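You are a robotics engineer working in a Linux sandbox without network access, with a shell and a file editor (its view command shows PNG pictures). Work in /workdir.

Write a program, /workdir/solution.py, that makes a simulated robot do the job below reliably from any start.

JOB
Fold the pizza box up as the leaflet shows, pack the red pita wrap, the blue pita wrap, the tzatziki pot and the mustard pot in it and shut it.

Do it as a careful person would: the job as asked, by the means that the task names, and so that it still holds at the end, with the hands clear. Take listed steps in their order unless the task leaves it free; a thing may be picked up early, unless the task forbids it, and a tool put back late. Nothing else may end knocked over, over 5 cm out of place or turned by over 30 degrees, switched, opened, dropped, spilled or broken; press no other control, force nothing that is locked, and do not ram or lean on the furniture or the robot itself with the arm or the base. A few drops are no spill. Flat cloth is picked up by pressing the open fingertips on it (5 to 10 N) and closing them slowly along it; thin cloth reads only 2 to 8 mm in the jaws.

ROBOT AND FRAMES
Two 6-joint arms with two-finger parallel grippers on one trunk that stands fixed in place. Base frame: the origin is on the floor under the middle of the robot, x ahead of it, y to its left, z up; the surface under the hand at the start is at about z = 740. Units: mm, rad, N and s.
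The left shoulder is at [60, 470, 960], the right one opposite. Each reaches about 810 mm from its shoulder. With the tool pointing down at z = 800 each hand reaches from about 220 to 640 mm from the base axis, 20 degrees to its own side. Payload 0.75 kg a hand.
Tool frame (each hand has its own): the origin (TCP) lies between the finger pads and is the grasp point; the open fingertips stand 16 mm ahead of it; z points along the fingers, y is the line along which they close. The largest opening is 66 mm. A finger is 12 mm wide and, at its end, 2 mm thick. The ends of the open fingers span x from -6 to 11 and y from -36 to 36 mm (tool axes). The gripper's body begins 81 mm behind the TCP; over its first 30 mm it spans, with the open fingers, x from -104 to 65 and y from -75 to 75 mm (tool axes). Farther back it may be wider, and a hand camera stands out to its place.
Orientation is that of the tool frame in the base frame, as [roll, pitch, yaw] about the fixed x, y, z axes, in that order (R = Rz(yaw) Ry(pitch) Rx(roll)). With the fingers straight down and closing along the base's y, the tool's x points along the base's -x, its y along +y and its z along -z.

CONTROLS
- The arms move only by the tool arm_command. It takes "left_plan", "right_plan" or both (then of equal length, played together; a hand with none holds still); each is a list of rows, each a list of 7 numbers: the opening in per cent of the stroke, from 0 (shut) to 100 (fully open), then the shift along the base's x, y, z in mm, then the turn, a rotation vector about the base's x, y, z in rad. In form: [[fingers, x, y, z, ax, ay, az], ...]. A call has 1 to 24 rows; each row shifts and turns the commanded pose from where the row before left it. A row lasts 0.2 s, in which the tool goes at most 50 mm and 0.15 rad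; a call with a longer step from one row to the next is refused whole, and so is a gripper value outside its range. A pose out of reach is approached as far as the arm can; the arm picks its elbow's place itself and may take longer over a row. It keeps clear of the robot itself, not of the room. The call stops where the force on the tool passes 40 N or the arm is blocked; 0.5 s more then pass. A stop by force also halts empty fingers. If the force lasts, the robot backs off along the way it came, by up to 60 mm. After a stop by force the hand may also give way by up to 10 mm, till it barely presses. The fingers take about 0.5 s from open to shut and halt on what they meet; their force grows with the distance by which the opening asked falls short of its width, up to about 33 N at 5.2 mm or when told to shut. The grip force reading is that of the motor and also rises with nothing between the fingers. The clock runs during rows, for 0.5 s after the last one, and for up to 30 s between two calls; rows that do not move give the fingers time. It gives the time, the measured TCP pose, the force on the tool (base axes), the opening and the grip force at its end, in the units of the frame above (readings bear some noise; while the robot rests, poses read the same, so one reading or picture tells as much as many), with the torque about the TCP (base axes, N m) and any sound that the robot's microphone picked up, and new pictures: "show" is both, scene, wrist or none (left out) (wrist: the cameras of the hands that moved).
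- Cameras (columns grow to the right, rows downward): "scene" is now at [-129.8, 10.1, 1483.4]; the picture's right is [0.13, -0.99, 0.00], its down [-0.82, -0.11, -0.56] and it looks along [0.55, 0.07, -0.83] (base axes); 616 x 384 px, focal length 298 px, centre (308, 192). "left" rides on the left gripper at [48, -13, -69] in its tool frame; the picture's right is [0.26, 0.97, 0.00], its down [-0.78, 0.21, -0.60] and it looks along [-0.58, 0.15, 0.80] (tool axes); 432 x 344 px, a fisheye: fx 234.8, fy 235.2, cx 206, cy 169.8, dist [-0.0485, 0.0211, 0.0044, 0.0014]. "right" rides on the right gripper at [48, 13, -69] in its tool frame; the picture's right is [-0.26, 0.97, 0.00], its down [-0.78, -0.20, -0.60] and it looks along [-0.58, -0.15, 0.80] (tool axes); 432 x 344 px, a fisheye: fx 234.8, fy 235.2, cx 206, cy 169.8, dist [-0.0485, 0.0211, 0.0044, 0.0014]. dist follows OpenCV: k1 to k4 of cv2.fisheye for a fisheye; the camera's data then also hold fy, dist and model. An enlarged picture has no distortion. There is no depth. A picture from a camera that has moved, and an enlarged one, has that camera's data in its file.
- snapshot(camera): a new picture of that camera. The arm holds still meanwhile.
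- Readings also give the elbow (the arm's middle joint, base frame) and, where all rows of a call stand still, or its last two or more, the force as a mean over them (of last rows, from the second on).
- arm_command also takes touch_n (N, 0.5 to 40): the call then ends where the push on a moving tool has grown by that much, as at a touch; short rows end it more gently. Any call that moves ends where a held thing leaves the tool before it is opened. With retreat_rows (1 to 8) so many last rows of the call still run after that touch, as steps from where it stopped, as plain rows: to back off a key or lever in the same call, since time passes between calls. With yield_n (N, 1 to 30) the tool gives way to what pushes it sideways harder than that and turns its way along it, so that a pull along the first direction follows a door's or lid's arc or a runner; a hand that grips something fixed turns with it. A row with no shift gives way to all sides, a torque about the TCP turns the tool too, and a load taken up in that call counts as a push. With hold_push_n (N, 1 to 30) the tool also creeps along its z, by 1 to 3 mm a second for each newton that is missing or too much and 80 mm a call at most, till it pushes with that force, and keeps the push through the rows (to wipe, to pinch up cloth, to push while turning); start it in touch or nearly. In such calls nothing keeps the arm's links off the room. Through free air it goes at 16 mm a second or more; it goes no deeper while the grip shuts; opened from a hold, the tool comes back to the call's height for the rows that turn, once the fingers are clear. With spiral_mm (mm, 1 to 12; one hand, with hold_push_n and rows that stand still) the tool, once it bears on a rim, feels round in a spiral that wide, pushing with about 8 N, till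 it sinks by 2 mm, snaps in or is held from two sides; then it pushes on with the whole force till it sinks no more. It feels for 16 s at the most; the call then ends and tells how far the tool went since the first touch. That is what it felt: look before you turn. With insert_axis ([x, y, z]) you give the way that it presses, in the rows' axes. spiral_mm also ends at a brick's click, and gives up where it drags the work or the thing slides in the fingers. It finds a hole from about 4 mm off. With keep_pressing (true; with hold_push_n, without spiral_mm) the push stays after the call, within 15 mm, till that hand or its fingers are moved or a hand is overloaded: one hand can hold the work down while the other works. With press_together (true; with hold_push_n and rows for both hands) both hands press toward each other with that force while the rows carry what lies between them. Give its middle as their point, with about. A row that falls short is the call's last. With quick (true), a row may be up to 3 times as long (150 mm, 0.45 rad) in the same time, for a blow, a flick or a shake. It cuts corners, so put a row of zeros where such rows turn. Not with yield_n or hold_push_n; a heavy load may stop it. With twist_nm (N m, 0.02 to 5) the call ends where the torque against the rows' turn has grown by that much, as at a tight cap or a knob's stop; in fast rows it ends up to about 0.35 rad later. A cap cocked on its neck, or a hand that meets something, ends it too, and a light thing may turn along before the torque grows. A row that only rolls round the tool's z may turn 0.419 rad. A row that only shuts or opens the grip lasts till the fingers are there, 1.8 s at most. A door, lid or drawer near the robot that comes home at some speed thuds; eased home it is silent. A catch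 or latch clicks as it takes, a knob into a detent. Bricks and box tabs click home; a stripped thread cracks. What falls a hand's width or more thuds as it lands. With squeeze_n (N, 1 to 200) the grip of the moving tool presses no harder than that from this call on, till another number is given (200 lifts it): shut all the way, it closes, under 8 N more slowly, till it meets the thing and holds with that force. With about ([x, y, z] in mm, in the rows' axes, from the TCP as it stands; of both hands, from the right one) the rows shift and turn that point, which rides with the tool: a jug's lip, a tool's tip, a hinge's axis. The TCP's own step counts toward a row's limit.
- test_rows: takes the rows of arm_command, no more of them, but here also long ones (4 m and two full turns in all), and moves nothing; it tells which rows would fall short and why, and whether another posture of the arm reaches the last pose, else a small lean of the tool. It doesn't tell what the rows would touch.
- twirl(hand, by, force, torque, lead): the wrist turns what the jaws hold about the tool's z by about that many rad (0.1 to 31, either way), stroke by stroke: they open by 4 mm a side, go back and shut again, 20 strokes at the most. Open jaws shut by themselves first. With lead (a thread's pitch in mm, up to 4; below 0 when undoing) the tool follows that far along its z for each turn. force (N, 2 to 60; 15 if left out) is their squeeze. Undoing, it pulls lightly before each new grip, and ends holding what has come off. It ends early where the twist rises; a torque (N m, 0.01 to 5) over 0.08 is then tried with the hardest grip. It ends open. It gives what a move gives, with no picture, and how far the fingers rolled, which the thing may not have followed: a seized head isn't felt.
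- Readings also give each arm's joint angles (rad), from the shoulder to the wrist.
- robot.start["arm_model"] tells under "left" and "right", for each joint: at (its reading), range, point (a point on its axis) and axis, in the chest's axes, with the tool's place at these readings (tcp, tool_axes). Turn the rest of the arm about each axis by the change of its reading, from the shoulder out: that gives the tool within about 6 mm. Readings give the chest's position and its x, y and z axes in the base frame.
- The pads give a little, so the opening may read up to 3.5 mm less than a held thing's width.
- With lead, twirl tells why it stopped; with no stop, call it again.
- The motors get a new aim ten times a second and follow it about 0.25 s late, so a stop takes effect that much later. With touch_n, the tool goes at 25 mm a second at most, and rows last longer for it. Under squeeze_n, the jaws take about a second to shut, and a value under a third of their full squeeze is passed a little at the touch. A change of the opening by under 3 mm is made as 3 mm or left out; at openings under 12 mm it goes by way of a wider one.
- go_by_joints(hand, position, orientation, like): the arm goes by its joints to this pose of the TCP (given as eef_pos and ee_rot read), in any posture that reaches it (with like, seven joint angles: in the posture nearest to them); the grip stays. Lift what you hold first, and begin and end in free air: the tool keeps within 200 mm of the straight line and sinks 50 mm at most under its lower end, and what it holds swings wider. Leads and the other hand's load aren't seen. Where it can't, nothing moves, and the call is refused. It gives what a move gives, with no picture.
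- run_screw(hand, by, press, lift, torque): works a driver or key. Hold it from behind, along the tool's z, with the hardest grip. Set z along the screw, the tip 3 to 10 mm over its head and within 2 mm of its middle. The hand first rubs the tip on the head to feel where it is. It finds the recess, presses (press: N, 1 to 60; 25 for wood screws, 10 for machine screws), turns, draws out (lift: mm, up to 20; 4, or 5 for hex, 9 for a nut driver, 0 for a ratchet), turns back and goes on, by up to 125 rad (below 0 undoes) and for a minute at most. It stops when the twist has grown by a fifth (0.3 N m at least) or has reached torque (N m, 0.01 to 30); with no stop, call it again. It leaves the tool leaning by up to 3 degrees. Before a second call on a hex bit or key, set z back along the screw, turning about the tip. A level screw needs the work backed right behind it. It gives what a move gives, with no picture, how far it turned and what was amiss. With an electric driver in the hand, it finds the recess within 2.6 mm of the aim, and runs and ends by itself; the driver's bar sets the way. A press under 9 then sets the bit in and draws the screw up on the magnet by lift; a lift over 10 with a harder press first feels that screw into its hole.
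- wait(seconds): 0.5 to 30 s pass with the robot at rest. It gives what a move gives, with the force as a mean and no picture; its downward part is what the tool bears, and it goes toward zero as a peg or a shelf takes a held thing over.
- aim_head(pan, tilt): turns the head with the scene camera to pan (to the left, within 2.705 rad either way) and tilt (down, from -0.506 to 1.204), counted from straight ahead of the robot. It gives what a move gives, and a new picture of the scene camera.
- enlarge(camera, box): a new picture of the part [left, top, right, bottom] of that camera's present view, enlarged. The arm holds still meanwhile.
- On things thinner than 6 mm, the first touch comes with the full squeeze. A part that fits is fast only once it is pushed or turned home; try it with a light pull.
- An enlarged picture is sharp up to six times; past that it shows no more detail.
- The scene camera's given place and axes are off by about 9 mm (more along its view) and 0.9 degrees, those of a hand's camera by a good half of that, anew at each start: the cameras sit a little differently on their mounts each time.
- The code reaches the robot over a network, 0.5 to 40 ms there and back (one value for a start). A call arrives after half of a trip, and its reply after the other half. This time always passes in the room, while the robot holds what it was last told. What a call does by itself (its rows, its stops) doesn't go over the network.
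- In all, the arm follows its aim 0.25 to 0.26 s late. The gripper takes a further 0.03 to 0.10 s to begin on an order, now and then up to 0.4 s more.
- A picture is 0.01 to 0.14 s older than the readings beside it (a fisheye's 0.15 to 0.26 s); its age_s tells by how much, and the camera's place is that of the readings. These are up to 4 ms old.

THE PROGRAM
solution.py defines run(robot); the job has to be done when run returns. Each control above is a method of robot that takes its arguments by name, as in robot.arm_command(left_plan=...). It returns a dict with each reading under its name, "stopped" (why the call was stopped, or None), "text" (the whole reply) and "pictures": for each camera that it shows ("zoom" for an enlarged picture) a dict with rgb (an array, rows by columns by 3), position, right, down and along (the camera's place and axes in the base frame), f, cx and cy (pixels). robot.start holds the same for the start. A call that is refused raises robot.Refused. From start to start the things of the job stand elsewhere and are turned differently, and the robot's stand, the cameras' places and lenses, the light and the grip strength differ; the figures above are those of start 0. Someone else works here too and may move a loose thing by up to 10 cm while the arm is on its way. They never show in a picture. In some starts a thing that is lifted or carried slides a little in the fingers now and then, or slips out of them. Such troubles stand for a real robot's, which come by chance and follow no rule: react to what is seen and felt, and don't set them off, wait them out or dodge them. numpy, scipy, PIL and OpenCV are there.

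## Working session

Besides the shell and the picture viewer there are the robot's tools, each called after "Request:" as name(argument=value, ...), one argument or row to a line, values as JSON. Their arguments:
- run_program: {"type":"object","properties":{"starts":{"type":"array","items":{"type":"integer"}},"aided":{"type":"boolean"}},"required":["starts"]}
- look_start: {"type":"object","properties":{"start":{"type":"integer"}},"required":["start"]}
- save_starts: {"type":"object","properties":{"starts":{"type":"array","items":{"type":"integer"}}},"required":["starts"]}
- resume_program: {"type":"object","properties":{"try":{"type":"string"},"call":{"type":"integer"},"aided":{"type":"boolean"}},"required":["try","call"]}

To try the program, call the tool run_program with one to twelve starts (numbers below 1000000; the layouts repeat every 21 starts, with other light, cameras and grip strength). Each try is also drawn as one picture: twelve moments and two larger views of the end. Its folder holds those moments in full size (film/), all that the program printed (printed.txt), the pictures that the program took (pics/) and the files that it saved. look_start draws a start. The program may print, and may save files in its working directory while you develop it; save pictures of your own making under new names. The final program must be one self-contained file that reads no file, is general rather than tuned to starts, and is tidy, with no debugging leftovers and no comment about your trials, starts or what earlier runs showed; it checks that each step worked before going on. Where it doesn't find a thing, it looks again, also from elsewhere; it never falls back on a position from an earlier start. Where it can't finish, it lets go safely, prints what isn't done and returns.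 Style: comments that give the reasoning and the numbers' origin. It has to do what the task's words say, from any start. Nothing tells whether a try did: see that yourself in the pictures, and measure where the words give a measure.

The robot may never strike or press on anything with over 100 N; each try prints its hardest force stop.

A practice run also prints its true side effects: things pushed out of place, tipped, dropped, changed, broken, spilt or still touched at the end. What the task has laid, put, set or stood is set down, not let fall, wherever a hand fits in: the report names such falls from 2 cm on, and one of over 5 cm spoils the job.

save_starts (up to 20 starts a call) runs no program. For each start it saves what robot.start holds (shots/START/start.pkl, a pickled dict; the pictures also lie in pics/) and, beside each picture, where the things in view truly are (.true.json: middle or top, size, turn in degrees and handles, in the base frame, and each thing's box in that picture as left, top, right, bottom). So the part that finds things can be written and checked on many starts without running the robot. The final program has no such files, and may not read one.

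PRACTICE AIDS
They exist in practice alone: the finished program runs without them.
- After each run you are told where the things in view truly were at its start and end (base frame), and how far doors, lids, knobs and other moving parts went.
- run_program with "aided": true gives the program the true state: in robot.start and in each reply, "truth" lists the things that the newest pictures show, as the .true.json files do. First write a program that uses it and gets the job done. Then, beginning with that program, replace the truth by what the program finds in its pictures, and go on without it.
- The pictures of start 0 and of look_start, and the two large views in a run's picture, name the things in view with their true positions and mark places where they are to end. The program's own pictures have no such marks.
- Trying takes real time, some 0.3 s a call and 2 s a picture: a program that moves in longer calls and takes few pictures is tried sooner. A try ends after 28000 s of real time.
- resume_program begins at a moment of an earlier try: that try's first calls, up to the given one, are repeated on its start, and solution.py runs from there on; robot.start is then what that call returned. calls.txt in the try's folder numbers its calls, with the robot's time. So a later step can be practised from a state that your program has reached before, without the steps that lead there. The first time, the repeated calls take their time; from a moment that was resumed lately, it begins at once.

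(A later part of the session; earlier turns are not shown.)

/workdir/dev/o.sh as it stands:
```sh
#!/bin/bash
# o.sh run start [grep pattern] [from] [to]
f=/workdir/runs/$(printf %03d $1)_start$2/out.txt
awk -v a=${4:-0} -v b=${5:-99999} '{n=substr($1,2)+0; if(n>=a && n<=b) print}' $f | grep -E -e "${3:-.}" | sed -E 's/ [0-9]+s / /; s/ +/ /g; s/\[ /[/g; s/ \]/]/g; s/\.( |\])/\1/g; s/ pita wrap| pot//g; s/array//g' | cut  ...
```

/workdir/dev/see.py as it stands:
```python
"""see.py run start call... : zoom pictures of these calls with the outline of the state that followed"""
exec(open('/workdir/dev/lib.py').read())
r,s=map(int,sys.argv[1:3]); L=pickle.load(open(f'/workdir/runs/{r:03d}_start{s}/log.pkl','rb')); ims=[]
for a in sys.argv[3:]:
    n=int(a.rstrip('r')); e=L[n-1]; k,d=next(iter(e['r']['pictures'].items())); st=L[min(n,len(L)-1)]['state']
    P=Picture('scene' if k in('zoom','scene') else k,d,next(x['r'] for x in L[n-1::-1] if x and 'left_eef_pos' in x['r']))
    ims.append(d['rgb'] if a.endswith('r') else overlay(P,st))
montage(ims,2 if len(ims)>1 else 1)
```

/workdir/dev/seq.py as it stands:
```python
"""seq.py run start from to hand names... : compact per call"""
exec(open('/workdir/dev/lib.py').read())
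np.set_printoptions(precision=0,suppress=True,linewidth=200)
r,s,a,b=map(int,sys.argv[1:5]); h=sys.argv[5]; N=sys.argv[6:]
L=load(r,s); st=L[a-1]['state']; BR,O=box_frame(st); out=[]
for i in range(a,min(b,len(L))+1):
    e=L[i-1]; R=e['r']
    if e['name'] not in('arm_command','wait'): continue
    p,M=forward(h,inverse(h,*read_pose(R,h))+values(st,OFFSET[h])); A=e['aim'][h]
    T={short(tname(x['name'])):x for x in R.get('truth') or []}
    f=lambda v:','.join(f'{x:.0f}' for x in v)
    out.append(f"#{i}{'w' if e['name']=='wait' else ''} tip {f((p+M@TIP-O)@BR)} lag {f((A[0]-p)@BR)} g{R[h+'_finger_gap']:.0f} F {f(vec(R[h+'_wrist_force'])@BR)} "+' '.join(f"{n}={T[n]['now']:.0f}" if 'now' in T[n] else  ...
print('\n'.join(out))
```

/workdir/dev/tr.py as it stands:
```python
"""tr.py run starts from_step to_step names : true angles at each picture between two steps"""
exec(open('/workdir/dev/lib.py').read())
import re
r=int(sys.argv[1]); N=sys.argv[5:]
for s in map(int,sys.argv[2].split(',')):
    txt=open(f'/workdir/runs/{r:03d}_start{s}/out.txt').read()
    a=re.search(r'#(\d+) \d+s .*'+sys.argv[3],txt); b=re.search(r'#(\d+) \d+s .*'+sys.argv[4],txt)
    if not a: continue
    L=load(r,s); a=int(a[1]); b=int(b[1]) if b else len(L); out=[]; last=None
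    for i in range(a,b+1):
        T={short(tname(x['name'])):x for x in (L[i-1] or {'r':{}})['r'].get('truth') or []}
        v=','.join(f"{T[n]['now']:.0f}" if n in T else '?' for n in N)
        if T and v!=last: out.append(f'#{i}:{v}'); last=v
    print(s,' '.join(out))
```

```bash
cd /workdir && for s in 1 2 5 6 7 10 11 15 16 18 19 20; do echo "--- $s"; bash dev/o.sh 68 $s "pry (near|far) side|STOP|look! .*side=" 0 700 | grep -A1 -E "pry (near|far) side|STOP" | grep -v "^--" | sed -E 's/look! \[[^]]*\] //; s/\[[-0-9. ]*\] (.*side=)/\1/; s/ wrist=\[([^ ]*) ([^ ]*) [^]]*\] q=[^ ]*/ w\1/; s/pry //; s/ side//; s/zo=([^ ]*) zi=([^ ]*)/z\1,\2/; s/seat //g; s/STOP the force on the tool/STOP/' | awk '/^#[0-9]+ q=/{printf " => %s\n", substr($0,index($0,"q="),32); next}{printf "%s", substr($0,1,190); if($0~/STOP/) printf "\n"}' | head -12; done
```

```text
--- 1
#176 near wrist=q=1.0 z1.0,3.4 out=7.3 5.3/0.0 -3.0/0.2 -3.0/0.2 | d=15 g=58.6 -0.2/-0.1 [22: g=52.4 d=13 52.4] Nside=10 | d=11 g=46.2 [38: g=45.6 d=13 45.6] Nside=23 => q=0.99 Nside=22/23
#213 far wrist=q=1.0 z-0.4,2.5 out=5.0 -0.3/0.4 -2.4/0.3 -2.4/0.3 | d=9 g=45.9 0.1/0.0 [22: g=45.6 d=13 45.6] Fside=6 => q=0.98 Fside=7/6
#240 far wrist=q=1.0 z-0.4,2.5 out=5.8 0.4/0.2 -1.3/0.3 -1.3/0.3 | d=11 g=55.1 0.1/0.1 [22: g=52.9 d=16 52.7] Fside=14 | d=11 g=45.1 [38: g=44.0 d=13 44.0] Fside=29 => q=0.96 Fside=28/29
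--- 2
#146 near wrist=q=1.0 z0.2,2.7 out=8.7 5.3/0.1 -0.4/-0.2 -5.2/-0.1 | d=16 g=58.5 -0.2/-0.2 [22: g=37.0 d=14 37.0] Nside=6 => q=0.99 Nside=5/6
#164 near wrist=q=1.0 z0.2,2.9 out=8.7 4.6/-0.0 -0.9/0.2 -0.9/0.2 | d=12 g=57.2 -0.1/-0.2 [22: g=45.1 d=9 45.1] Nside=10 => q=0.99 Nside=10/10
#183 near wrist=q=1.0 z0.1,2.5 out=7.1 2.6/0.2 -1.4/-0.1 -1.4/-0.1 | d=15 g=57.9 -0.4/-0.2 [22: g=45.5 d=11 45.5] Nside=11 => q=0.99 Nside=10/11
#220 near wrist=q=1.0 z0.4,2.7 out=7.3 4.4/-0.4 -3.9/0.2 -3.9/0.2 | d=17 g=60.3 -0.5/-0.3 [22: g=48.2 d=12 48.2] Nside=12 => q=0.99 Nside=11/12
#241 near wrist=q=1.0 z0.2,2.7 out=7.5 2.3/-0.1 -2.8/-0.1 -2.8/-0.1 | d=11 g=45.1 -0.2/-0.3 [22: g=44.4 d=12 44.4] Nside=14 => q=0.99 Nside=13/14
#260 near wrist=q=1.0 z0.2,2.5 out=7.4 2.5/-0.4 -2.3/-0.3 -2.3/-0.3 | d=13 g=53.9 -0.2/-0.1 [22: g=44.0 d=9 44.0] Nside=16 => q=1.00 Nside=15/16
#300 near wrist=q=1.0 z0.3,2.8 out=7.0 2.5/-0.1 2.1/-0.2 -4.0/-0.2 | d=14 g=57.2 0.0/0.0 [22: g=43.3 d=11 43.3] Nside=18 => q=0.99 Nside=17/18
#320 near wrist=q=1.0 z0.3,2.7 out=7.9 6.3/-0.3 -3.5/0.3 -3.5/0.3 | d=14 g=50.2 0.0/-0.1 [22: g=42.5 d=10 42.5] Nside=19 => q=0.99 Nside=18/19
#364 far wrist=q=1.0 z-0.3,2.4 out=5.1 -1.1/-0.3 -1.1/-0.3 -1.1/-0.3 | d=8 g=50.6 0.1/0.2 [22: g=48.4 d=12 46.0] Fside=7 | d=11 g=44.4 [38: g=44.4 d=13 44.2] Fside=18 => q=0.99 Fside=18
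#383 far wrist=q=1.0 z-0.2,2.4 out=7.0 -1.7/0.0 -1.7/0.0 -1.7/0.0 | d=17 g=57.4 [38: g=48.0 d=15 48.2] Fside=37 => q=0.99 Fside=35
--- 5
#168 near wrist=q=1.0 z-0.4,2.3 out=6.6 4.1/-0.1 2.3/-0.0 -3.9/-0.1 | d=14 g=55.8 -0.1/0.0 [22: g=53.8 d=16 46.4] Nside=9 | d=13 g=45.2 [38: g=44.9 d=14 44.9] Nside=22 => q=0.99 Nside=22/22
#206 STOP stopped in row 4 (left hand): the force on the tool passed its limit at 40 N (the readings are from after the stop); the commanded pose is now the mea
#226 far wrist=q=0.9 z-0.1,2.7 out=6.5 0.2/0.2 -0.4/0.3 -3.6/0.3 | d=11 g=46.4 -0.1/-0.3 [22: g=46.0 d=14 46.0] Fside=11 => q=1.00 Fside=11
#247 far wrist=q=1.0 z-0.2,2.5 out=7.6 1.9/0.5 2.1/0.5 1.8/0.4 | d=4 g=45.2 -0.3/-0.3 [22: g=44.9 d=9 44.9] Fside=15 => q=0.97 Fside=14/15
#268 far wrist=q=1.0 z-0.2,2.5 out=6.4 2.2/0.6 1.3/0.3 -0.4/0.0 | d=10 g=48.8 -0.1/-0.2 [22: g=47.2 d=10 47.2] Fside=17 => q=0.95 Fside=16
#308 far wrist=q=1.0 z-0.1,2.5 out=6.8 1.1/0.4 -0.1/0.3 -0.3/0.2 | d=11 g=49.5 -0.2/-0.2 [22: g=42.9 d=14 42.9] Fside=19 => q=0.99 Fside=19
#410 STOP stopped in row 17 (left hand): the arm was blocked (hand on something outside); the commanded pose is now the measured one
--- 6
#161 near wrist=q=1.0 z-1.2,1.1 out=8.1 1.6/-0.1 -4.0/-0.0 -4.0/-0.0 | d=17 g=60.3 -0.2/-0.1 [22: g=36.8 d=13 36.8] Nside=8 => q=1.00 Nside=8/8
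#189 near wrist=q=1.0 z-1.3,1.0 out=8.4 4.9/-0.0 0.3/0.1 -4.7/0.0 | d=17 g=60.5 -0.1/-0.0 [22: g=51.5 d=15 46.1] Nside=12 | d=15 g=45.8 [38: g=45.4 d=16 45.4] Nside=25 => q=1.00 Nside=25/25
#227 far wrist=q=1.0 z-3.4,-0.1 out=6.2 1.2/0.2 0.4/0.1 -0.4/0.1 | d=6 g=46.1 0.0/-0.4 [22: g=45.9 d=10 45.9] Fside=6 => q=0.99 Fside=5
#247 far wrist=q=1.0 z-3.3,-0.3 out=5.6 0.6/0.2 -0.3/0.0 -0.2/-0.0 | d=10 g=54.6 -0.1/0.0 [22: g=47.0 d=11 47.0] Fside=11 => q=0.98 Fside=10
#265 STOP stopped in row 3 (left hand): the force on the tool passed its limit at 40 N (the readings are from after the stop); the commanded pose is now the mea
#301 far wrist=q=1.0 z-3.2,-0.5 out=5.0 0.5/-0.1 -0.9/-0.2 -0.9/-0.2 | d=13 g=56.8 -0.1/0.3 -0.1/0.1 [22: g=45.9 d=13 45.9] Fside=16 => q=0.99 Fside=15
#320 far wrist=q=1.0 z-3.4,-0.3 out=5.7 0.9/0.2 -0.2/0.2 -1.6/0.5 | d=11 g=54.2 0.0/-0.0 [22: g=43.5 d=12 43.5] Fside=18 => q=0.99 Fside=16
#341 far wrist=q=1.0 z-3.3,0.0 out=5.3 0.5/0.2 0.2/0.2 0.3/0.2 | d=7 g=46.7 0.1/-0.2 [22: g=43.2 d=10 43.2] Fside=19 => q=0.98 Fside=18
#380 far wrist=q=1.0 z-3.3,-0.3 out=6.6 0.9/0.2 0.8/0.2 0.4/0.1 | d=6 g=45.0 -0.0/-0.1 [22: g=41.3 d=8 41.3] Fside=22 => q=0.99 Fside=20
--- 7
#111 STOP stopped in row 9 (right hand): the held thing left the tool; the commanded pose is now the measured one
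#198 near wrist=q=1.0 z0.2,2.4 out=8.1 0.3/0.1 -4.2/0.2 -4.2/0.2 | d=17 g=57.4 -0.4/-0.0 [22: g=39.2 d=12 39.2] Nside=8 => q=1.00 Nside=9/8
#217 near wrist=q=1.0 z0.3,2.5 out=6.8 3.4/-0.2 1.2/0.0 -6.0/-0.1 | d=19 g=58.9 -0.5/-0.2 [22: g=46.1 d=15 46.1] Nside=12 => q=1.00 Nside=13/12
#235 near wrist=q=1.0 z-0.0,2.6 out=8.4 3.2/0.1 -3.4/0.6 -3.4/0.6 | d=15 g=58.9 -0.2/-0.4 [22: g=44.8 d=10 44.8] Nside=14 => q=1.00 Nside=15/14
#275 near wrist=q=1.0 z0.3,2.7 out=7.8 1.9/-0.2 -4.1/0.4 -4.1/0.4 | d=12 g=48.2 0.1/-0.1 [22: g=43.8 d=11 43.8] Nside=16 => q=1.00 Nside=17/16
#294 near wrist=q=1.0 z0.3,2.6 out=6.9 3.3/0.1 -4.9/0.1 -4.9/0.1 | d=16 g=53.0 -0.5/-0.5 [22: g=43.0 d=13 43.0] Nside=18 => q=1.00 Nside=18/18
#331 far wrist=q=1.0 z-1.5,1.0 out=6.5 1.4/0.4 -1.6/0.2 -1.6/0.2 | d=10 g=49.3 -0.2/0.0 [22: g=46.2 d=11 46.2] Fside=6 => q=1.00 Fside=6/6
#350 far wrist=q=1.0 z-1.6,1.2 out=5.4 -0.5/0.3 -0.5/0.3 -0.5/0.3 | d=7 g=45.9 -0.1/-0.2 [22: g=45.8 d=12 45.8] Fside=10 => q=1.00 Fside=9/10
#370 far wrist=q=1.0 z-1.4,1.3 out=5.7 0.6/0.2 0.2/0.0 -0.2/-0.0 | d=12 g=57.4 -0.3/-0.0 [22: g=45.4 d=11 45.4] Fside=13 => q=1.00 Fside=12/13
#408 far wrist=q=1.0 z-1.5,1.1 out=7.0 0.5/0.3 -0.7/0.2 -0.7/0.2 | d=11 g=50.2 -0.4/-0.2 [22: g=44.2 d=11 44.2] Fside=16 => q=1.00 Fside=14/15
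#427 far wrist=q=1.0 z-1.5,1.2 out=5.2 0.2/0.1 -1.6/0.3 -1.6/0.3 | d=10 g=49.8 -0.0/0.1 [22: g=44.0 d=13 44.0] Fside=15 => q=1.00 Fside=15/15
#447 far wrist=q=1.0 z-1.3,1.3 out=6.8 0.4/-0.0 -0.3/-0.1 -1.5/0.2 | d=11 g=52.3 -0.5/-0.3 [22: g=43.0 d=10 43.0] Fside=18 => q=1.00 Fside=17/18
--- 10
#150 near wrist=q=1.0 z-0.4,2.2 out=6.3 1.9/-0.0 -1.9/-0.0 -1.9/-0.0 | d=14 g=54.5 0.2/0.1 0.2/0.1 0.2/0.1 0.2/0.1 [22: g=36.1 d=10 36.1] Nside=7 => q=0.99 Nside=7/7
#178 near wrist=q=1.0 z-0.3,2.3 out=8.1 7.5/0.1 1.2/-0.2 -3.8/-0.0 | d=13 g=56.6 -0.2/-0.1 [22: g=52.0 d=12 45.9] Nside=12 | d=11 g=45.8 [38: g=45.5 d=13 45.5] Nside=25 => q=0.99 Nside=24/25
#216 far wrist=q=1.0 z-0.5,2.3 out=5.0 -0.2/0.2 -0.3/0.1 -2.8/0.3 | d=10 g=49.5 0.1/0.0 [22: g=46.5 d=13 46.5] Fside=7 => q=0.99 Fside=6/7
#237 far wrist=q=1.0 z-0.2,2.5 out=6.2 1.0/-0.2 0.5/0.1 -1.5/0.0 | d=11 g=49.4 -0.1/0.0 [22: g=46.0 d=12 46.0] Fside=12 => q=0.98 Fside=11/12
#256 far wrist=q=1.0 z-0.3,2.4 out=6.3 0.8/0.3 -1.2/0.3 -1.2/0.3 | d=11 g=50.3 0.1/0.2 [22: g=44.4 d=11 44.4] Fside=14 => q=0.99 Fside=13/14
#295 far wrist=q=0.9 z-0.4,2.5 out=7.9 1.5/0.2 1.4/0.2 1.3/0.2 | d=7 g=52.5 0.1/0.0 [22: g=43.8 d=7 43.8] Fside=17 => q=0.99 Fside=15/16
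#313 far wrist=q=1.0 z-0.2,2.4 out=7.2 0.0/-0.1 -0.9/-0.1 -0.9/-0.1 | d=12 g=56.4 -0.2/-0.0 [22: g=43.2 d=12 43.2] Fside=18 => q=0.99 Fside=17/18
#333 far wrist=q=1.0 z-0.2,2.5 out=6.4 -0.1/0.1 -0.2/0.0 -2.7/-0.2 | d=10 g=49.7 -0.2/-0.1 [22: g=42.8 d=14 42.8] Fside=18 => q=0.99 Fside=18/18
#373 far wrist=q=1.0 z-0.4,2.5 out=5.0 -0.1/0.0 -2.1/0.2 -2.1/0.2 | d=7 g=44.0 0.1/-0.0 [22: g=42.6 d=12 42.6] Fside=20 => q=0.99 Fside=19/20
#518 STOP stopped in row 16 (left hand): the held thing left the tool; the commanded pose is now the measured one
--- 11
#164 near wrist=q=1.0 z-0.3,2.1 out=8.4 5.6/-0.0 -1.9/0.1 -1.9/0.1 | d=15 g=60.1 -0.1/0.3 0.3/0.2 -0.0/0.1 [22: g=40.0 d=11 40.0] Nside=8 => q=1.00 Nside=8/8
#182 near wrist=q=1.0 z-0.5,2.4 out=8.6 6.5/0.1 -4.6/1.7 -4.6/1.7 | d=17 g=58.5 -0.0/-0.0 [22: g=45.5 d=13 45.5] Nside=12 => q=1.00 Nside=12/12
#201 near wrist=q=1.0 z-0.5,2.4 out=9.3 7.6/0.1 5.0/0.2 -5.4/0.4 | d=18 g=60.3 0.1/0.0 [22: g=47.1 d=12 47.1] Nside=17 => q=0.99 Nside=17/17
#239 near wrist=q=1.0 z-0.3,2.5 out=8.0 4.3/-0.0 3.4/-0.2 -4.7/0.1 | d=17 g=59.3 -0.3/-0.2 [22: g=43.7 d=11 43.7] Nside=18 => q=0.97 Nside=18/18
#279 far wrist=q=1.0 z0.6,3.1 out=6.3 -0.2/0.4 -0.3/0.2 -0.3/0.2 | d=6 g=41.9 -0.4/-0.4 [22: g=35.9 d=9 35.9] Fside=0 => q=0.99 Fside=0
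#308 far wrist=q=1.0 z0.5,2.9 out=7.0 0.6/0.3 0.4/0.2 0.5/0.2 | d=11 g=56.2 -0.1/0.0 [22: g=54.3 d=14 34.3] Fside=9 | d=11 g=49.7 [38: g=47.1 d=11 47.1] Fside=25 => q=0.99 Fside=25/25
--- 15
#184 near wrist=q=1.0 z0.8,2.8 out=7.8 2.9/0.1 1.3/-0.2 -7.5/0.2 | d=21 g=59.8 -0.3/-0.2 [22: g=52.0 d=19 36.0] Nside=9 | d=17 g=47.9 [38: g=45.9 d=18 45.9] Nside=24 => q=0.96 Nside=24/24
#227 far wrist=q=0.9 z-0.4,2.5 out=5.3 -0.8/0.2 -0.8/0.2 -0.8/0.2 | d=13 g=58.1 -0.4/-0.0 [22: g=55.8 d=18 55.8] Fside=11 | d=11 g=53.4 [38: g=49.6 d=14 49.6] Fside=29 => q=0.98 Fside=28
--- 16
#178 near wrist=q=1.0 z-1.3,1.3 out=8.2 5.9/-0.4 -2.0/-0.2 -2.0/-0.2 | d=14 g=59.7 -0.2/-0.0 [22: g=49.6 d=12 49.6] Nside=9 => q=1.00 Nside=9/9
#196 near wrist=q=1.0 z-1.3,1.4 out=9.3 6.1/-0.2 -0.7/-0.0 -0.7/-0.0 | d=13 g=58.6 -0.1/0.0 [22: g=45.8 d=8 45.8] Nside=13 => q=1.00 Nside=13/13
#218 near wrist=q=1.0 z-1.2,1.3 out=8.2 2.8/-0.2 -3.9/-0.0 -3.9/-0.0 | d=13 g=51.0 -0.0/-0.0 [22: g=44.1 d=11 44.1] Nside=15 => q=0.99 Nside=15/15
#256 near wrist=q=1.0 z-1.5,1.3 out=8.9 6.5/0.1 4.1/0.1 -4.8/0.6 | d=17 g=60.6 -0.2/-0.2 [22: g=43.8 d=10 43.8] Nside=17 => q=0.99 Nside=17/17
#275 near wrist=q=1.0 z-1.5,1.1 out=8.5 6.1/-0.0 -0.8/0.1 -0.8/0.1 | d=11 g=55.1 -0.4/-0.2 [22: g=42.9 d=6 42.9] Nside=17 => q=1.00 Nside=17/17
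#299 near wrist=q=1.0 z-1.6,1.5 out=8.7 6.0/0.2 -3.9/0.7 -3.9/0.7 | d=9 g=43.8 0.3/-0.4 0.3/0.2 0.1/0.2 [22: g=42.0 d=12 42.0] Nside=20 => q=1.00 Nside=20/20
#336 far wrist=q=1.0 z-1.9,0.5 out=6.0 0.2/0.3 -0.8/0.0 -0.8/0.0 | d=9 g=52.5 -0.3/-0.0 [22: g=46.4 d=12 46.4] Fside=6 => q=0.99 Fside=5/6
#356 far wrist=q=1.0 z-1.7,0.9 out=6.6 -0.0/-0.1 -0.4/-0.3 -1.7/-0.1 | d=12 g=53.1 -0.3/-0.1 [22: g=45.8 d=14 45.8] Fside=10 => q=0.98 Fside=9/10
#375 far wrist=q=1.0 z-1.9,0.8 out=5.9 -0.1/0.1 -1.6/0.2 -1.6/0.2 | d=9 g=50.8 -0.2/-0.1 [22: g=45.5 d=12 45.5] Fside=12 => q=0.99 Fside=12/12
#414 far wrist=q=1.0 z-2.1,0.6 out=7.2 0.1/0.4 0.1/0.4 -0.4/0.4 | d=13 g=53.4 -0.0/-0.1 [22: g=44.4 d=13 44.4] Fside=14 => q=1.00 Fside=14/14
#434 far wrist=q=1.0 z-2.1,0.7 out=5.3 -0.1/0.3 -2.3/0.3 -2.3/0.3 | d=9 g=44.7 0.1/-0.2 [22: g=43.8 d=13 43.8] Fside=15 => q=0.99 Fside=15/15
#453 far wrist=q=1.0 z-1.9,0.9 out=4.5 -1.1/0.1 -1.1/0.1 -1.1/0.1 | d=6 g=44.4 -0.1/-0.3 [22: g=43.8 d=12 43.8] Fside=18 => q=0.98 Fside=17/18
--- 18
#166 near wrist=q=1.0 z0.2,2.9 out=8.2 4.1/0.1 -4.2/0.7 -4.2/0.7 | d=17 g=60.5 -0.0/0.1 [22: g=38.3 d=14 38.3] Nside=8 => q=0.99 Nside=7/8
#185 near wrist=q=1.0 z0.0,2.9 out=7.9 7.0/0.3 5.7/0.3 -5.3/1.2 | d=15 g=57.5 0.1/0.1 [22: g=45.6 d=13 45.6] Nside=11 => q=0.99 Nside=10/11
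#208 near wrist=q=1.0 z0.2,3.1 out=7.8 4.6/0.2 2.6/-0.0 -5.2/0.1 | d=12 g=48.3 0.2/-0.3 -0.1/-0.2 [22: g=44.6 d=12 44.6] Nside=14 => q=0.98 Nside=13/14
#247 near wrist=q=1.0 z0.1,2.9 out=7.8 7.1/0.0 -2.6/1.2 -2.6/1.2 | d=12 g=51.6 -0.0/-0.0 [22: g=44.0 d=10 44.0] Nside=16 => q=0.99 Nside=15/16
#266 near wrist=q=1.0 z0.0,3.0 out=7.9 7.3/0.0 -3.6/0.3 -3.6/0.3 | d=13 g=57.2 0.0/-0.1 [22: g=43.5 d=11 43.5] Nside=18 => q=0.97 Nside=17/18
#288 near wrist=q=1.0 z0.3,3.1 out=6.5 3.2/-0.3 -5.9/0.0 -5.9/0.0 | d=13 g=46.7 0.1/-0.4 [22: g=42.4 d=14 42.4] Nside=20 => q=0.95 Nside=18/20
#332 far wrist=q=1.0 z0.0,2.7 out=7.8 0.6/0.1 -2.3/0.3 -2.3/0.3 | d=12 g=56.4 -0.0/0.0 [22: g=54.0 d=16 54.0] Fside=8 | d=12 g=46.2 [38: g=45.4 d=13 45.4] Fside=22 => q=0.98 Fside=22/22
--- 19
#164 near wrist=q=1.0 z1.7,4.1 out=7.2 3.4/-0.1 2.9/-0.0 -4.7/0.6 | d=16 g=58.5 -0.4/-0.0 [22: g=36.8 d=14 36.8] Nside=0 => q=0.99 Nside=-0/0
#183 near wrist=q=1.0 z1.5,4.0 out=7.4 3.2/0.2 2.6/0.2 -2.2/0.1 | d=17 g=59.5 -0.2/-0.0 [22: g=36.2 d=12 36.2] Nside=0 => q=0.98 Nside=-0/0
#200 STOP stopped in row 9 (left hand): the force on the tool passed its limit at 40 N (the readings are from after the stop); the commanded pose is now the mea
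#235 near wrist=q=1.0 z1.5,4.3 out=6.3 1.3/0.1 -3.2/0.2 -3.2/0.2 | d=14 g=55.0 -0.1/-0.2 [22: g=45.8 d=13 45.8] Nside=10 => q=0.99 Nside=9/10
#253 near wrist=q=1.0 z1.8,4.2 out=7.0 2.7/-0.3 -3.7/0.3 -3.7/0.3 | d=15 g=57.5 -0.4/-0.2 [22: g=47.2 d=13 47.2] Nside=12 => q=0.99 Nside=12/12
#272 near wrist=q=1.0 z1.5,4.1 out=5.5 0.8/0.2 -1.9/0.2 -1.9/0.2 | d=11 g=51.0 -0.3/-0.2 [22: g=44.0 d=10 44.0] Nside=15 => q=0.98 Nside=14/15
#311 near wrist=q=1.0 z1.6,4.2 out=6.8 3.4/0.1 -4.6/0.1 -4.6/0.1 | d=18 g=57.5 -0.4/-0.3 [22: g=44.2 d=15 44.2] Nside=17 => q=0.99 Nside=16/17
#329 near wrist=q=1.0 z1.5,4.2 out=6.7 1.5/0.1 -5.3/0.4 -5.3/0.4 | d=16 g=54.5 -0.4/-0.3 [22: g=43.0 d=14 43.0] Nside=19 => q=0.99 Nside=18/19
#350 near wrist=q=1.0 z1.5,4.2 out=6.7 0.2/0.1 -4.6/0.1 -4.6/0.1 | d=12 g=43.2 0.7/0.1 0.1/0.1 [22: g=41.5 d=12 41.5] Nside=21 => q=0.98 Nside=20/21
#387 far wrist=q=1.0 z0.9,3.7 out=5.8 -0.5/0.4 -0.5/0.4 -0.5/0.4 | d=8 g=45.8 0.1/-0.1 [22: g=45.5 d=10 45.5] Fside=5 => q=0.98 Fside=5/5
#415 far wrist=q=1.0 z0.9,3.6 out=6.4 -0.0/0.5 -0.2/0.4 -0.1/0.4 | d=11 g=53.2 0.1/0.1 [22: g=51.5 d=15 51.5] Fside=12 | d=11 g=46.0 [38: g=45.2 d=13 45.2] Fside=26 => q=0.99 Fside=25/26
--- 20
#187 near wrist=q=1.0 z-1.0,1.8 out=7.9 3.9/-0.1 -2.5/-0.1 -2.5/-0.1 | d=15 g=60.2 -0.2/0.1 [22: g=57.5 d=17 57.5] Nside=11 | d=13 g=50.8 [38: g=47.0 d=13 46.8] Nside=27 => q=0.98 Nside=27/27
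#225 far wrist=q=1.0 z-0.5,2.2 out=4.4 -0.4/0.6 -0.4/0.4 -0.4/0.4 | d=11 g=46.5 0.1/-0.1 [22: g=46.0 d=16 46.0] Fside=6 => q=0.99 Fside=6
#244 far wrist=q=1.0 z-0.1,2.3 out=7.4 0.2/0.1 -0.2/0.0 -2.4/0.4 | d=11 g=52.2 -0.3/-0.2 [22: g=46.0 d=14 46.0] Fside=11 => q=0.99 Fside=11
#265 far wrist=q=1.0 z-0.3,2.2 out=5.5 -1.0/0.3 -1.0/0.3 -1.0/0.3 | d=9 g=44.8 -0.3/-0.1 [22: g=44.8 d=12 44.8] Fside=13 => q=0.98 Fside=12
#303 far wrist=q=1.0 z-0.4,2.4 out=5.0 0.9/0.4 0.7/0.3 -3.4/0.5 | d=9 g=45.5 -0.1/-0.3 [22: g=44.5 d=15 44.5] Fside=17 => q=1.00 Fside=16
#324 far wrist=q=1.0 z-0.4,2.2 out=5.4 0.5/0.5 0.2/0.3 -1.9/0.3 | d=8 g=47.2 -0.3/-0.3 [22: g=43.0 d=13 43.0] Fside=19 => q=0.99 Fside=18
```

```bash
cd /workdir && python3 dev/seq.py 68 5 200 207 left Fside; python3 dev/seq.py 68 6 259 266 left Fside;  python3 dev/seq.py 68 19 194 201 left Nside; for s in 1 5 11 16 18 19 20; do echo "--- $s"; bash dev/o.sh 68 $s "pry (lid|near wing|far wing)|stroke (lid|near wing|far wing)|SETB|look!.*(wing|flap)|square|==.*(lower|pack|shut)" 480 | sed -E 's/look! \[[^]]*\] //; s/\[[-0-9. ]*\] (.*side=)/\1/; s/ wrist=.*q=[^ ]* zo/ zo/; s/pry //; s/zo=.* out=[^|]*//; s/seat //g' | cut -c1-150 | head -34; done
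```

```text
#200 tip 120,48,1 lag 2,-3,0 g60 F 18,-4,20 Fside=0 
#201 tip 119,48,1 lag 3,-3,-0 g54 F 7,-1,21 Fside=0 
#202w tip 119,48,1 lag 3,-3,0 g52 F 17,-4,25 Fside=-0 
#203w tip 118,48,1 lag 3,-3,0 g52 F 15,-3,27 Fside=-0 
#204 tip 112,48,12 lag 8,-3,1 g50 F 13,-3,23 Fside=26 
#205w tip 112,48,12 lag 8,-3,1 g50 F 12,-2,22 Fside=26 
#206 tip 113,48,13 lag 9,-3,1 g45 F 1,-1,0 Fside=8 stopped in row 4 (left hand): the force on the too
#207 tip 92,43,88 lag -4,5,-9 g64 F 4,-4,-2 Fside=8 
#259 tip 124,49,-1 lag -3,-4,-0 g59 F 9,-3,5 Fside=11 
#260 tip 124,49,-1 lag -3,-4,-0 g59 F 10,-3,7 Fside=11 
#261 tip 122,48,-0 lag -2,-3,-0 g59 F 6,0,7 Fside=11 
#262 tip 121,48,-1 lag 2,-3,-0 g60 F 18,-5,16 Fside=11 
#263 tip 120,49,-2 lag 3,-4,-0 g51 F 9,-0,24 Fside=12 
#264w tip 119,49,-2 lag 3,-4,-0 g51 F 11,-1,23 Fside=12 
#265 tip 117,49,-0 lag -3,-4,10 g58 F -6,4,-0 Fside=13 stopped in row 3 (left hand): the force on the too
#266 tip 127,46,78 lag -6,2,-9 g66 F -1,1,-3 Fside=13 
#194 tip -123,-1,4 lag 3,1,0 g61 F -9,7,11 Nside=0 
#195 tip -119,-2,4 lag 0,2,-0 g61 F -5,2,9 Nside=0 
#196 tip -119,-1,3 lag -1,1,0 g62 F -10,2,23 Nside=0 
#197 tip -118,-1,3 lag -2,1,0 g52 F -7,1,17 Nside=0 
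#198w tip -118,-1,3 lag -2,1,0 g52 F -8,-0,18 Nside=0 
#199w tip -118,-1,2 lag -2,1,0 g52 F -7,0,18 Nside=0 
#200 tip -113,-1,14 lag -5,1,1 g46 F 3,-2,-0 Nside=5 stopped in row 9 (left hand): the force on the too
#201 tip -86,-3,84 lag -2,1,-4 g58 F -1,0,-3 Nside=5 
--- 1
#540 lid flap | d=12 g=51.8 -0.1/-0.2 [22: g=49.7 d=12 49.7] Lflap=13 | d=11 g=49.7 [38: g=42.9 d=11 42.9] Lflap=34
#543 q=0.58 Lflap=21
#546 SETBACK lift the far wing the box is not to be seen as expected
#551 SETBACK lift the far wing the box is not to be seen as expected
#556 SETBACK lift the far wing the box is not to be seen as expected
#585 far wing | d=17 g=53.5 0.1/0.5 0.4/0.5 0.6/0.5 0.6/0.6 [22: g=51.3 d=17 51.3] Fwing=14 | d=15 g=46.7 [38: g=42.
#588 q=0.65 Fwing=54
#611 near wing | d=16 g=52.9 -0.1/0.0 [22: g=50.5 d=17 50.5] Nwing=13 | d=16 g=50.0 [38: g=43.2 d=16 42.9] Nwing=34
#614 q=0.88 Nwing=31
#620 stroke far wing short=-0.5 F=6 Fwing=101
#625 q=0.71 FBear=90/108 Fwing=28 NBear=90/108
#625 SETBACK fold the far wing the far wing stands at only 28 degrees
#632 square 36.1 [6.6 2.2 2.8] [-11.2 -3.2 3.9]
#640 stroke far wing short=0.5 F=6 Fwing=112
#645 q=0.57 FBear=90/116 Fwing=59 NBear=90/116
#645 SETBACK fold the far wing the far wing stands at only 59 degrees
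#652 square 19.9 [4.3 0.3 1.1] [-12 -4 5.6]
#660 stroke far wing short=-1.9 F=6 Fwing=124
#665 q=0.67 FBear=90/117 Fwing=68 NBear=90/117
#668 SETBACK fold the near wing the box is not to be seen as expected
#678 stroke near wing short=0.9 F=12 Nwing=124
#683 q=0.55 FBear=90/116 NBear=90/116 Nwing=81
#685 q=0.54 FBear=90/116 NBear=90/116 Nwing=81
#685 SETBACK fold the near wing the box is not to be seen as expected
#690 SETBACK fold the near wing the box is not to be seen as expected
#698 stroke near wing short=-0.2 F=6 Nwing=130
#703 q=0.53 FBear=90/116 NBear=90/116 Nwing=81
#705 q=0.54 FBear=90/116 NBear=90/116 Nwing=81
#705 SETBACK fold the near wing the box is not to be seen as expected
--- 5
#627 lid flap | d=14 g=53.8 -0.3/-0.1 [22: g=48.4 d=11 48.4] Lflap=13 | d=8 g=42.9 [38: g=39.4 d=8 39.4] Lflap=29
#630 q=0.93 Lflap=24
#655 far wing | d=16 g=53.0 -0.3/-0.0 [22: g=50.7 d=17 50.7] Fwing=13 | d=14 g=44.5 [38: g=41.0 d=15 40.6] Fwing=31
#658 q=0.85 Fwing=32
#683 near wing | d=11 g=50.3 -0.2/-0.1 [22: g=48.0 d=11 48.0] Nwing=13 | d=7 g=42.9 [38: g=39.8 d=7 39.8] Nwing=30
#686 q=0.83 Nwing=28
#693 stroke far wing short=1.3 F=8 Fwing=109
#698 q=0.62 FBear=90/103 Fwing=61 NBear=90/103
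#698 SETBACK fold the far wing the far wing stands at only 61 degrees
#705 square 23.6 [4.8 0 2.8] [-11 -1.6 4.9]
#713 stroke far wing short=-0.9 F=6 Fwing=122
#718 q=0.67 FBear=90/112 Fwing=64 NBear=90/112
#727 stroke near wing short=1.1 F=9 Nwing=127
#732 q=0.56 FBear=90/112 NBear=90/112 Nwing=78
#738 stroke lid flap short=-0.5 F=8 Lflap=172
#743 q=0.55 Lflap=98 FBear=90/112 NBear=90/112
#743 == lower the tray
#757 == pack the red
#773 SETBACK pack the red the box is not to be seen as expected
#779 == pack the red
#782 SETBACK pack the red the box is not to be seen as expected
#783 == pack the red
#786 SETBACK pack the red the box is not to be seen as expected
#787 == pack the red
#790 SETBACK pack the red the box is not to be seen as expected
--- 11
#623 lid flap | d=14 g=54.6 0.0/-0.2 [22: g=52.0 d=14 48.1] Lflap=13 | d=9 g=43.2 [38: g=38.5 d=7 38.5] Lflap=29
#626 q=0.87 Lflap=26
#651 far wing | d=17 g=53.0 -0.8/-0.2 [22: g=50.4 d=17 50.4] Fwing=13 | d=13 g=45.0 [38: g=41.1 d=14 40.8] Fwing=31
#654 q=0.89 Fwing=32
#679 near wing | d=16 g=52.0 -0.2/-0.1 [22: g=49.9 d=15 49.9] Nwing=13 | d=11 g=43.9 [38: g=39.8 d=11 39.8] Nwing=30
#682 q=0.74 Nwing=28
#688 stroke far wing short=0.2 F=6 Fwing=110
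#693 q=0.64 FBear=90/109 Fwing=58 NBear=90/109
#693 SETBACK fold the far wing the far wing stands at only 58 degrees
#700 square 17.8 [5.9 1.3 1.5] [-8.7 -3.4 2.2]
#708 stroke far wing short=-1.0 F=6 Fwing=132
#713 q=0.69 FBear=90/112 Fwing=69 NBear=90/112
#719 stroke near wing short=0.8 F=6 Nwing=128
#724 q=0.58 FBear=90/112 NBear=90/112 Nwing=72
#730 stroke lid flap short=-3.0 F=8 Lflap=172
#735 q=0.64 Lflap=99 FBear=90/112 NBear=90/112
#735 == lower the tray
#747 == pack the red
#772 == pack the blue
#787 SETBACK pack the blue the box is not to be seen as expected
#792 == pack the blue
#795 SETBACK pack the blue the box is not to be seen as expected
#796 == pack the blue
#821 == pack the tzatziki
#842 SETBACK pack the tzatziki no hand can carry the tzatziki there
#843 == pack the tzatziki
#862 SETBACK pack the tzatziki no hand can carry the tzatziki there
#863 == pack the tzatziki
#866 SETBACK pack the tzatziki the box is not to be seen as expected
#867 == pack the tzatziki
#888 SETBACK pack the tzatziki no hand can carry the tzatziki there
--- 16
#775 lid flap | d=15 g=54.5 -0.1/0.1 [22: g=47.3 d=10 45.5] Lflap=13 | d=7 g=40.9 [38: g=38.3 d=6 38.3] Lflap=28
#778 q=0.56 Lflap=15
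#793 lid flap | d=20 g=58.0 [38: g=33.6 d=19 33.6] Lflap=51
#796 q=0.65 Lflap=36
#819 far wing | d=17 g=53.6 -0.0/0.0 [22: g=47.0 d=16 29.0] Fwing=12 | d=14 g=40.0 [38: g=38.3 d=15 38.3] Fwing=27
#822 q=0.85 Fwing=26
#827 square 23.4 [4.5 -0.6 1.1] [-8.5 -1.5 2.4]
#854 near wing | d=13 g=51.6 -0.0/0.1 [22: g=49.3 d=13 42.9] Nwing=12 | d=6 g=40.6 [38: g=38.6 d=7 38.6] Nwing=28
#857 q=0.78 FBear=90/111 NBear=90/111 Nwing=26
#864 stroke far wing short=0.3 F=9 Fwing=128
#869 q=0.76 FBear=90/114 Fwing=73 NBear=90/114
#875 stroke near wing short=1.2 F=6 Nwing=131
#880 q=0.56 FBear=90/114 NBear=90/114 Nwing=78
#886 stroke lid flap short=-0.3 F=8 Lflap=172
#891 q=0.64 Lflap=99 FBear=90/115 NBear=90/115
#891 == lower the tray
#903 == pack the red
#928 == pack the blue
#952 == pack the tzatziki
#975 == pack the mustard
#998 SETBACK pack the mustard the mustard is not to be seen
#999 == pack the mustard
#1001 SETBACK pack the mustard the mustard is not to be seen
#1002 == pack the mustard
#1004 SETBACK pack the mustard the mustard is not to be seen
#1005 == pack the mustard
#1007 SETBACK pack the mustard the mustard is not to be seen
--- 18
#628 lid flap | d=16 g=54.3 -0.1/-0.0 [22: g=51.8 d=15 51.8] Lflap=13 | d=14 g=45.6 [38: g=40.5 d=12 40.5] Lflap=31
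#631 q=0.90 Lflap=29
#654 far wing | d=17 g=53.5 -0.0/0.3 -0.2/0.1 [22: g=51.3 d=19 51.3] Fwing=13 | d=16 g=45.1 [38: g=41.0 d=16 41.0] Fwing=
#657 q=0.88 Fwing=33
#683 near wing | d=15 g=52.7 0.2/-0.0 -0.0/-0.1 [22: g=50.2 d=16 50.2] Nwing=14 | d=12 g=46.7 [38: g=41.3 d=12 41.3] Nw
#686 q=0.77 FBear=90/100 NBear=90/100 Nwing=31
#693 stroke far wing short=0.4 F=10 Fwing=113
#698 q=0.71 FBear=90/107 Fwing=65 NBear=90/107
#703 square 17.3 [5.9 2.1 2.6] [-10.4 -5.2 6.8]
#711 stroke near wing short=1.5 F=6 Nwing=127
#716 q=0.54 FBear=90/111 NBear=90/111 Nwing=81
#718 q=0.55 FBear=90/111 NBear=90/111 Nwing=66
#724 stroke lid flap short=-1.4 F=8 Lflap=172
#729 q=0.56 Lflap=99 FBear=90/111 NBear=90/111
#729 == lower the tray
#741 q=0.49 [15 5.6 1.3] Bwall=35 Fwing=81/70
#743 q=0.56 [10.4 4.8 0.9] Bwall=28 Fwing=81/70
#743 == pack the red
#746 SETBACK pack the red the box is not to be seen as expected
#747 == pack the red
#750 SETBACK pack the red the box is not to be seen as expected
#751 == pack the red
#754 SETBACK pack the red the box is not to be seen as expected
#755 == pack the red
#758 SETBACK pack the red the box is not to be seen as expected
--- 19
#750 lid flap | d=14 g=55.0 0.1/0.0 [22: g=49.2 d=11 49.2] Lflap=13 | d=8 g=48.2 [38: g=42.0 d=8 42.0] Lflap=33
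#753 q=0.73 Lflap=33
#770 far wing | d=13 g=50.8 -0.1/0.1 [22: g=28.8 d=15 28.8] Fwing=0
#773 q=0.91 Fwing=1
#788 far wing | d=15 g=50.5 -0.0/0.0 [22: g=28.5 d=17 28.5] Fwing=1
#791 q=0.92 Fwing=2
#796 square 18.1 [2.7 0.3 1.7] [-9.1 -0.5 3.3]
#823 far wing | d=17 g=53.8 -0.0/0.1 [22: g=51.5 d=17 51.2] Fwing=14 | d=12 g=47.5 [38: g=42.0 d=14 42.0] Fwing=34
#826 q=0.76 FBear=90/110 Fwing=33 NBear=90/110
#843 near wing | d=13 g=50.8 -0.3/-0.3 [22: g=29.5 d=12 29.5] Nwing=0
#846 q=0.74 FBear=90/111 NBear=90/111 Nwing=-2
#863 near wing | d=11 g=50.0 -0.2/-0.1 [22: g=28.5 d=10 28.5] Nwing=6
#866 q=0.75 FBear=90/112 NBear=90/112 Nwing=4
#891 near wing | d=13 g=52.0 -0.2/-0.2 [22: g=45.0 d=8 44.0] Nwing=15 | d=7 g=42.5 [38: g=39.2 d=7 39.2] Nwing=32
#894 q=0.73 FBear=90/116 NBear=90/115 Nwing=29
#901 stroke far wing short=-2.3 F=12 Fwing=126
#906 q=0.72 FBear=90/116 Fwing=71 NBear=90/115
#912 stroke near wing short=0.8 F=6 Nwing=131
#917 q=0.60 FBear=90/116 NBear=90/115 Nwing=78
#923 stroke lid flap short=-1.8 F=8 Lflap=172
#928 q=0.57 Lflap=99 FBear=90/116 NBear=90/116
#928 == lower the tray
#940 == pack the red
#963 == pack the blue
#989 == pack the tzatziki
#1013 == pack the mustard
#1032 SETBACK pack the mustard no hand can carry the mustard there
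#1033 == pack the mustard
#1052 SETBACK pack the mustard no hand can carry the mustard there
#1053 == pack the mustard
#1072 SETBACK pack the mustard no hand can carry the mustard there
#1073 == pack the mustard
#1092 SETBACK pack the mustard no hand can carry the mustard there
--- 20
#621 lid flap | d=14 g=53.5 -0.2/-0.0 [22: g=48.0 d=11 48.0] Lflap=13 | d=8 g=43.5 [38: g=40.0 d=8 39.8] Lflap=30
#624 q=0.54 Lflap=25
#626 q=0.56 Lflap=18
#641 lid flap | d=22 g=57.8 [38: g=33.0 d=18 33.0] Lflap=50
#644 q=0.57 Lflap=37
#668 far wing | d=15 g=53.8 -0.1/0.2 [22: g=51.5 d=17 51.2] Fwing=13 | d=15 g=47.5 [38: g=42.2 d=15 42.2] Fwing=33
#671 q=0.64 Fwing=54
#695 near wing | d=15 g=49.8 -0.4/-0.5 [22: g=48.0 d=16 47.8] Nwing=12 | d=15 g=43.8 [38: g=40.0 d=15 40.0] Nwing=30
#698 q=0.81 Nwing=28
#704 stroke far wing short=1.2 F=6 Fwing=100
#709 q=0.72 Fwing=28
#709 SETBACK fold the far wing the far wing stands at only 28 degrees
#717 stroke far wing short=-0.2 F=6 Fwing=127
#722 q=0.68 FBear=90/103 Fwing=69 NBear=90/103
#728 stroke near wing short=-0.9 F=6 Nwing=130
#733 q=0.57 FBear=90/104 NBear=90/104 Nwing=0
#733 SETBACK fold the near wing the near wing stands at only 0 degrees
#754 near wing | d=16 g=31.5 [38: g=29.0 d=17 29.0] Nwing=77
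#757 q=0.51 FBear=90/108 NBear=90/108 Nwing=0
#759 q=0.53 FBear=90/108 NBear=90/108 Nwing=0
#759 SETBACK fold the near wing the box is not to be seen as expected
#764 SETBACK fold the near wing the box is not to be seen as expected
#769 SETBACK fold the near wing the box is not to be seen as expected
#783 q=0.65 [1.7 2.8 0.7] Bwall=26 Nwing=0/77
```

```bash
cd /workdir && python3 dev/tr.py 68 1,5,11,16,18,19,20 '== fold the back wall' '== pack the red' Bwall lid | cut -c1-420; python3 dev/see.py 68 1 543 665 703 588r
```

```text
1 #480:?,0 #489:-0,0 #498:0,-0 #499:?,-0 #501:0,-0 #505:-0,0 #511:0,0 #512:56,0 #513:86,0 #514:87,0 #515:86,0 #516:86,-0 #517:86,? #518:?,-0 #542:86,? #560:?,-0 #587:87,? #590:?,-0 #613:89,? #616:?,-0 #619:91,-0 #623:?,-0 #624:91,? #629:?,-0 #632:?,0 #634:92,? #636:?,0 #639:92,2 #642:92,0 #643:?,0 #644:92,? #649:?,0 #652:?,1 #654:92,? #656:?,1 #659:92,1 #663:?,1 #664:92,? #672:?,1 #675:92,0 #681:?,0 #682:92,? #694:?,
5 #567:?,? #576:-0,0 #580:0,-0 #581:-0,0 #585:0,-0 #586:?,-0 #588:0,-0 #592:-0,0 #598:0,0 #599:57,0 #600:87,0 #603:87,-0 #604:87,? #605:?,-0 #629:88,? #632:?,-0 #657:90,? #660:?,-0 #669:?,0 #670:?,-0 #685:91,? #688:?,-0 #691:91,-0 #696:?,-0 #697:91,? #702:?,-0 #706:?,0 #707:91,? #709:?,0 #712:91,0 #716:?,0 #717:91,? #722:?,0 #725:91,0 #726:91,-0 #729:91,0 #730:?,0 #731:91,? #733:?,0 #742:91,? #744:91,0 #748:55,0 #749
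11 #564:?,0 #573:-0,0 #582:0,-0 #583:?,-0 #585:0,-0 #589:-0,0 #595:0,0 #596:56,0 #597:87,0 #600:87,-0 #601:87,? #602:?,-0 #625:89,? #628:?,-0 #653:90,? #656:?,-0 #681:91,? #684:?,-0 #687:91,0 #689:91,1 #690:91,-0 #691:?,-0 #692:91,? #697:?,-0 #700:?,0 #702:91,? #704:?,0 #707:91,0 #711:?,0 #712:91,? #715:?,0 #718:91,0 #722:?,0 #723:91,? #725:?,0 #734:91,? #736:91,0 #740:55,0 #741:24,0 #744:24,-2 #746:?,-2
16 #716:?,0 #725:-0,0 #729:0,-0 #730:-0,0 #734:0,-0 #735:?,-0 #737:0,-0 #741:-0,0 #747:0,0 #748:55,0 #749:85,0 #752:85,-0 #753:85,? #754:?,-0 #777:86,? #779:?,-0 #795:87,? #798:?,-0 #821:89,? #824:?,-0 #829:91,? #831:?,-0 #853:?,0 #856:91,? #859:?,0 #862:92,0 #865:91,0 #867:?,0 #868:91,? #871:?,0 #874:91,0 #877:92,0 #878:?,0 #879:92,? #881:?,0 #890:92,? #892:92,0 #896:53,0 #897:26,0 #900:26,-2 #902:?,-2
18 #568:?,0 #577:-0,0 #586:0,-0 #587:?,-0 #589:0,-0 #593:-0,0 #599:0,0 #600:57,1 #601:88,0 #603:87,0 #604:87,-0 #605:87,? #606:?,-0 #630:89,? #633:?,-0 #656:91,? #659:?,-0 #685:91,? #688:?,-0 #691:91,0 #692:91,-0 #696:?,-0 #697:91,? #700:?,-0 #703:?,0 #705:91,? #707:?,-0 #710:91,-0 #714:?,-0 #715:91,? #719:?,-0 #726:?,0 #728:91,? #730:91,0 #733:91,-0 #734:56,0 #735:24,0 #738:24,-2 #740:?,-2
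19 #689:?,0 #698:-0,0 #702:0,-0 #703:-0,0 #708:?,0 #710:-0,0 #720:0,0 #721:57,0 #722:88,0 #725:88,-0 #726:88,? #727:?,-0 #752:88,? #755:?,-0 #772:89,? #775:?,-0 #790:90,? #793:?,-0 #798:91,? #800:?,-0 #809:?,0 #810:?,-0 #822:?,0 #825:91,? #828:?,0 #833:?,-0 #836:?,0 #838:?,-0 #841:?,0 #845:91,? #848:?,0 #853:?,-0 #856:?,0 #858:?,-0 #861:?,0 #865:91,? #868:?,0 #893:92,? #896:?,0 #899:92,1 #900:92,0 #904:?,0 #905:92,? 
20 #561:?,? #570:-0,0 #579:0,-0 #580:?,-0 #582:0,-0 #586:-0,0 #592:0,0 #593:55,0 #594:85,0 #597:85,-0 #598:85,? #599:?,-0 #623:86,? #627:?,-0 #643:86,? #646:?,-0 #670:87,? #673:?,-0 #697:90,? #700:?,-0 #702:90,-0 #703:91,-0 #705:91,0 #706:91,-0 #707:?,-0 #708:91,? #713:?,-0 #716:91,-0 #720:?,-0 #721:91,? #724:?,-0 #727:91,-0 #731:?,-0 #732:91,? #737:?,-0 #756:91,? #772:91,-0 #773:91,0 #775:91,-0 #776:55,0 #777:24,0 #
```

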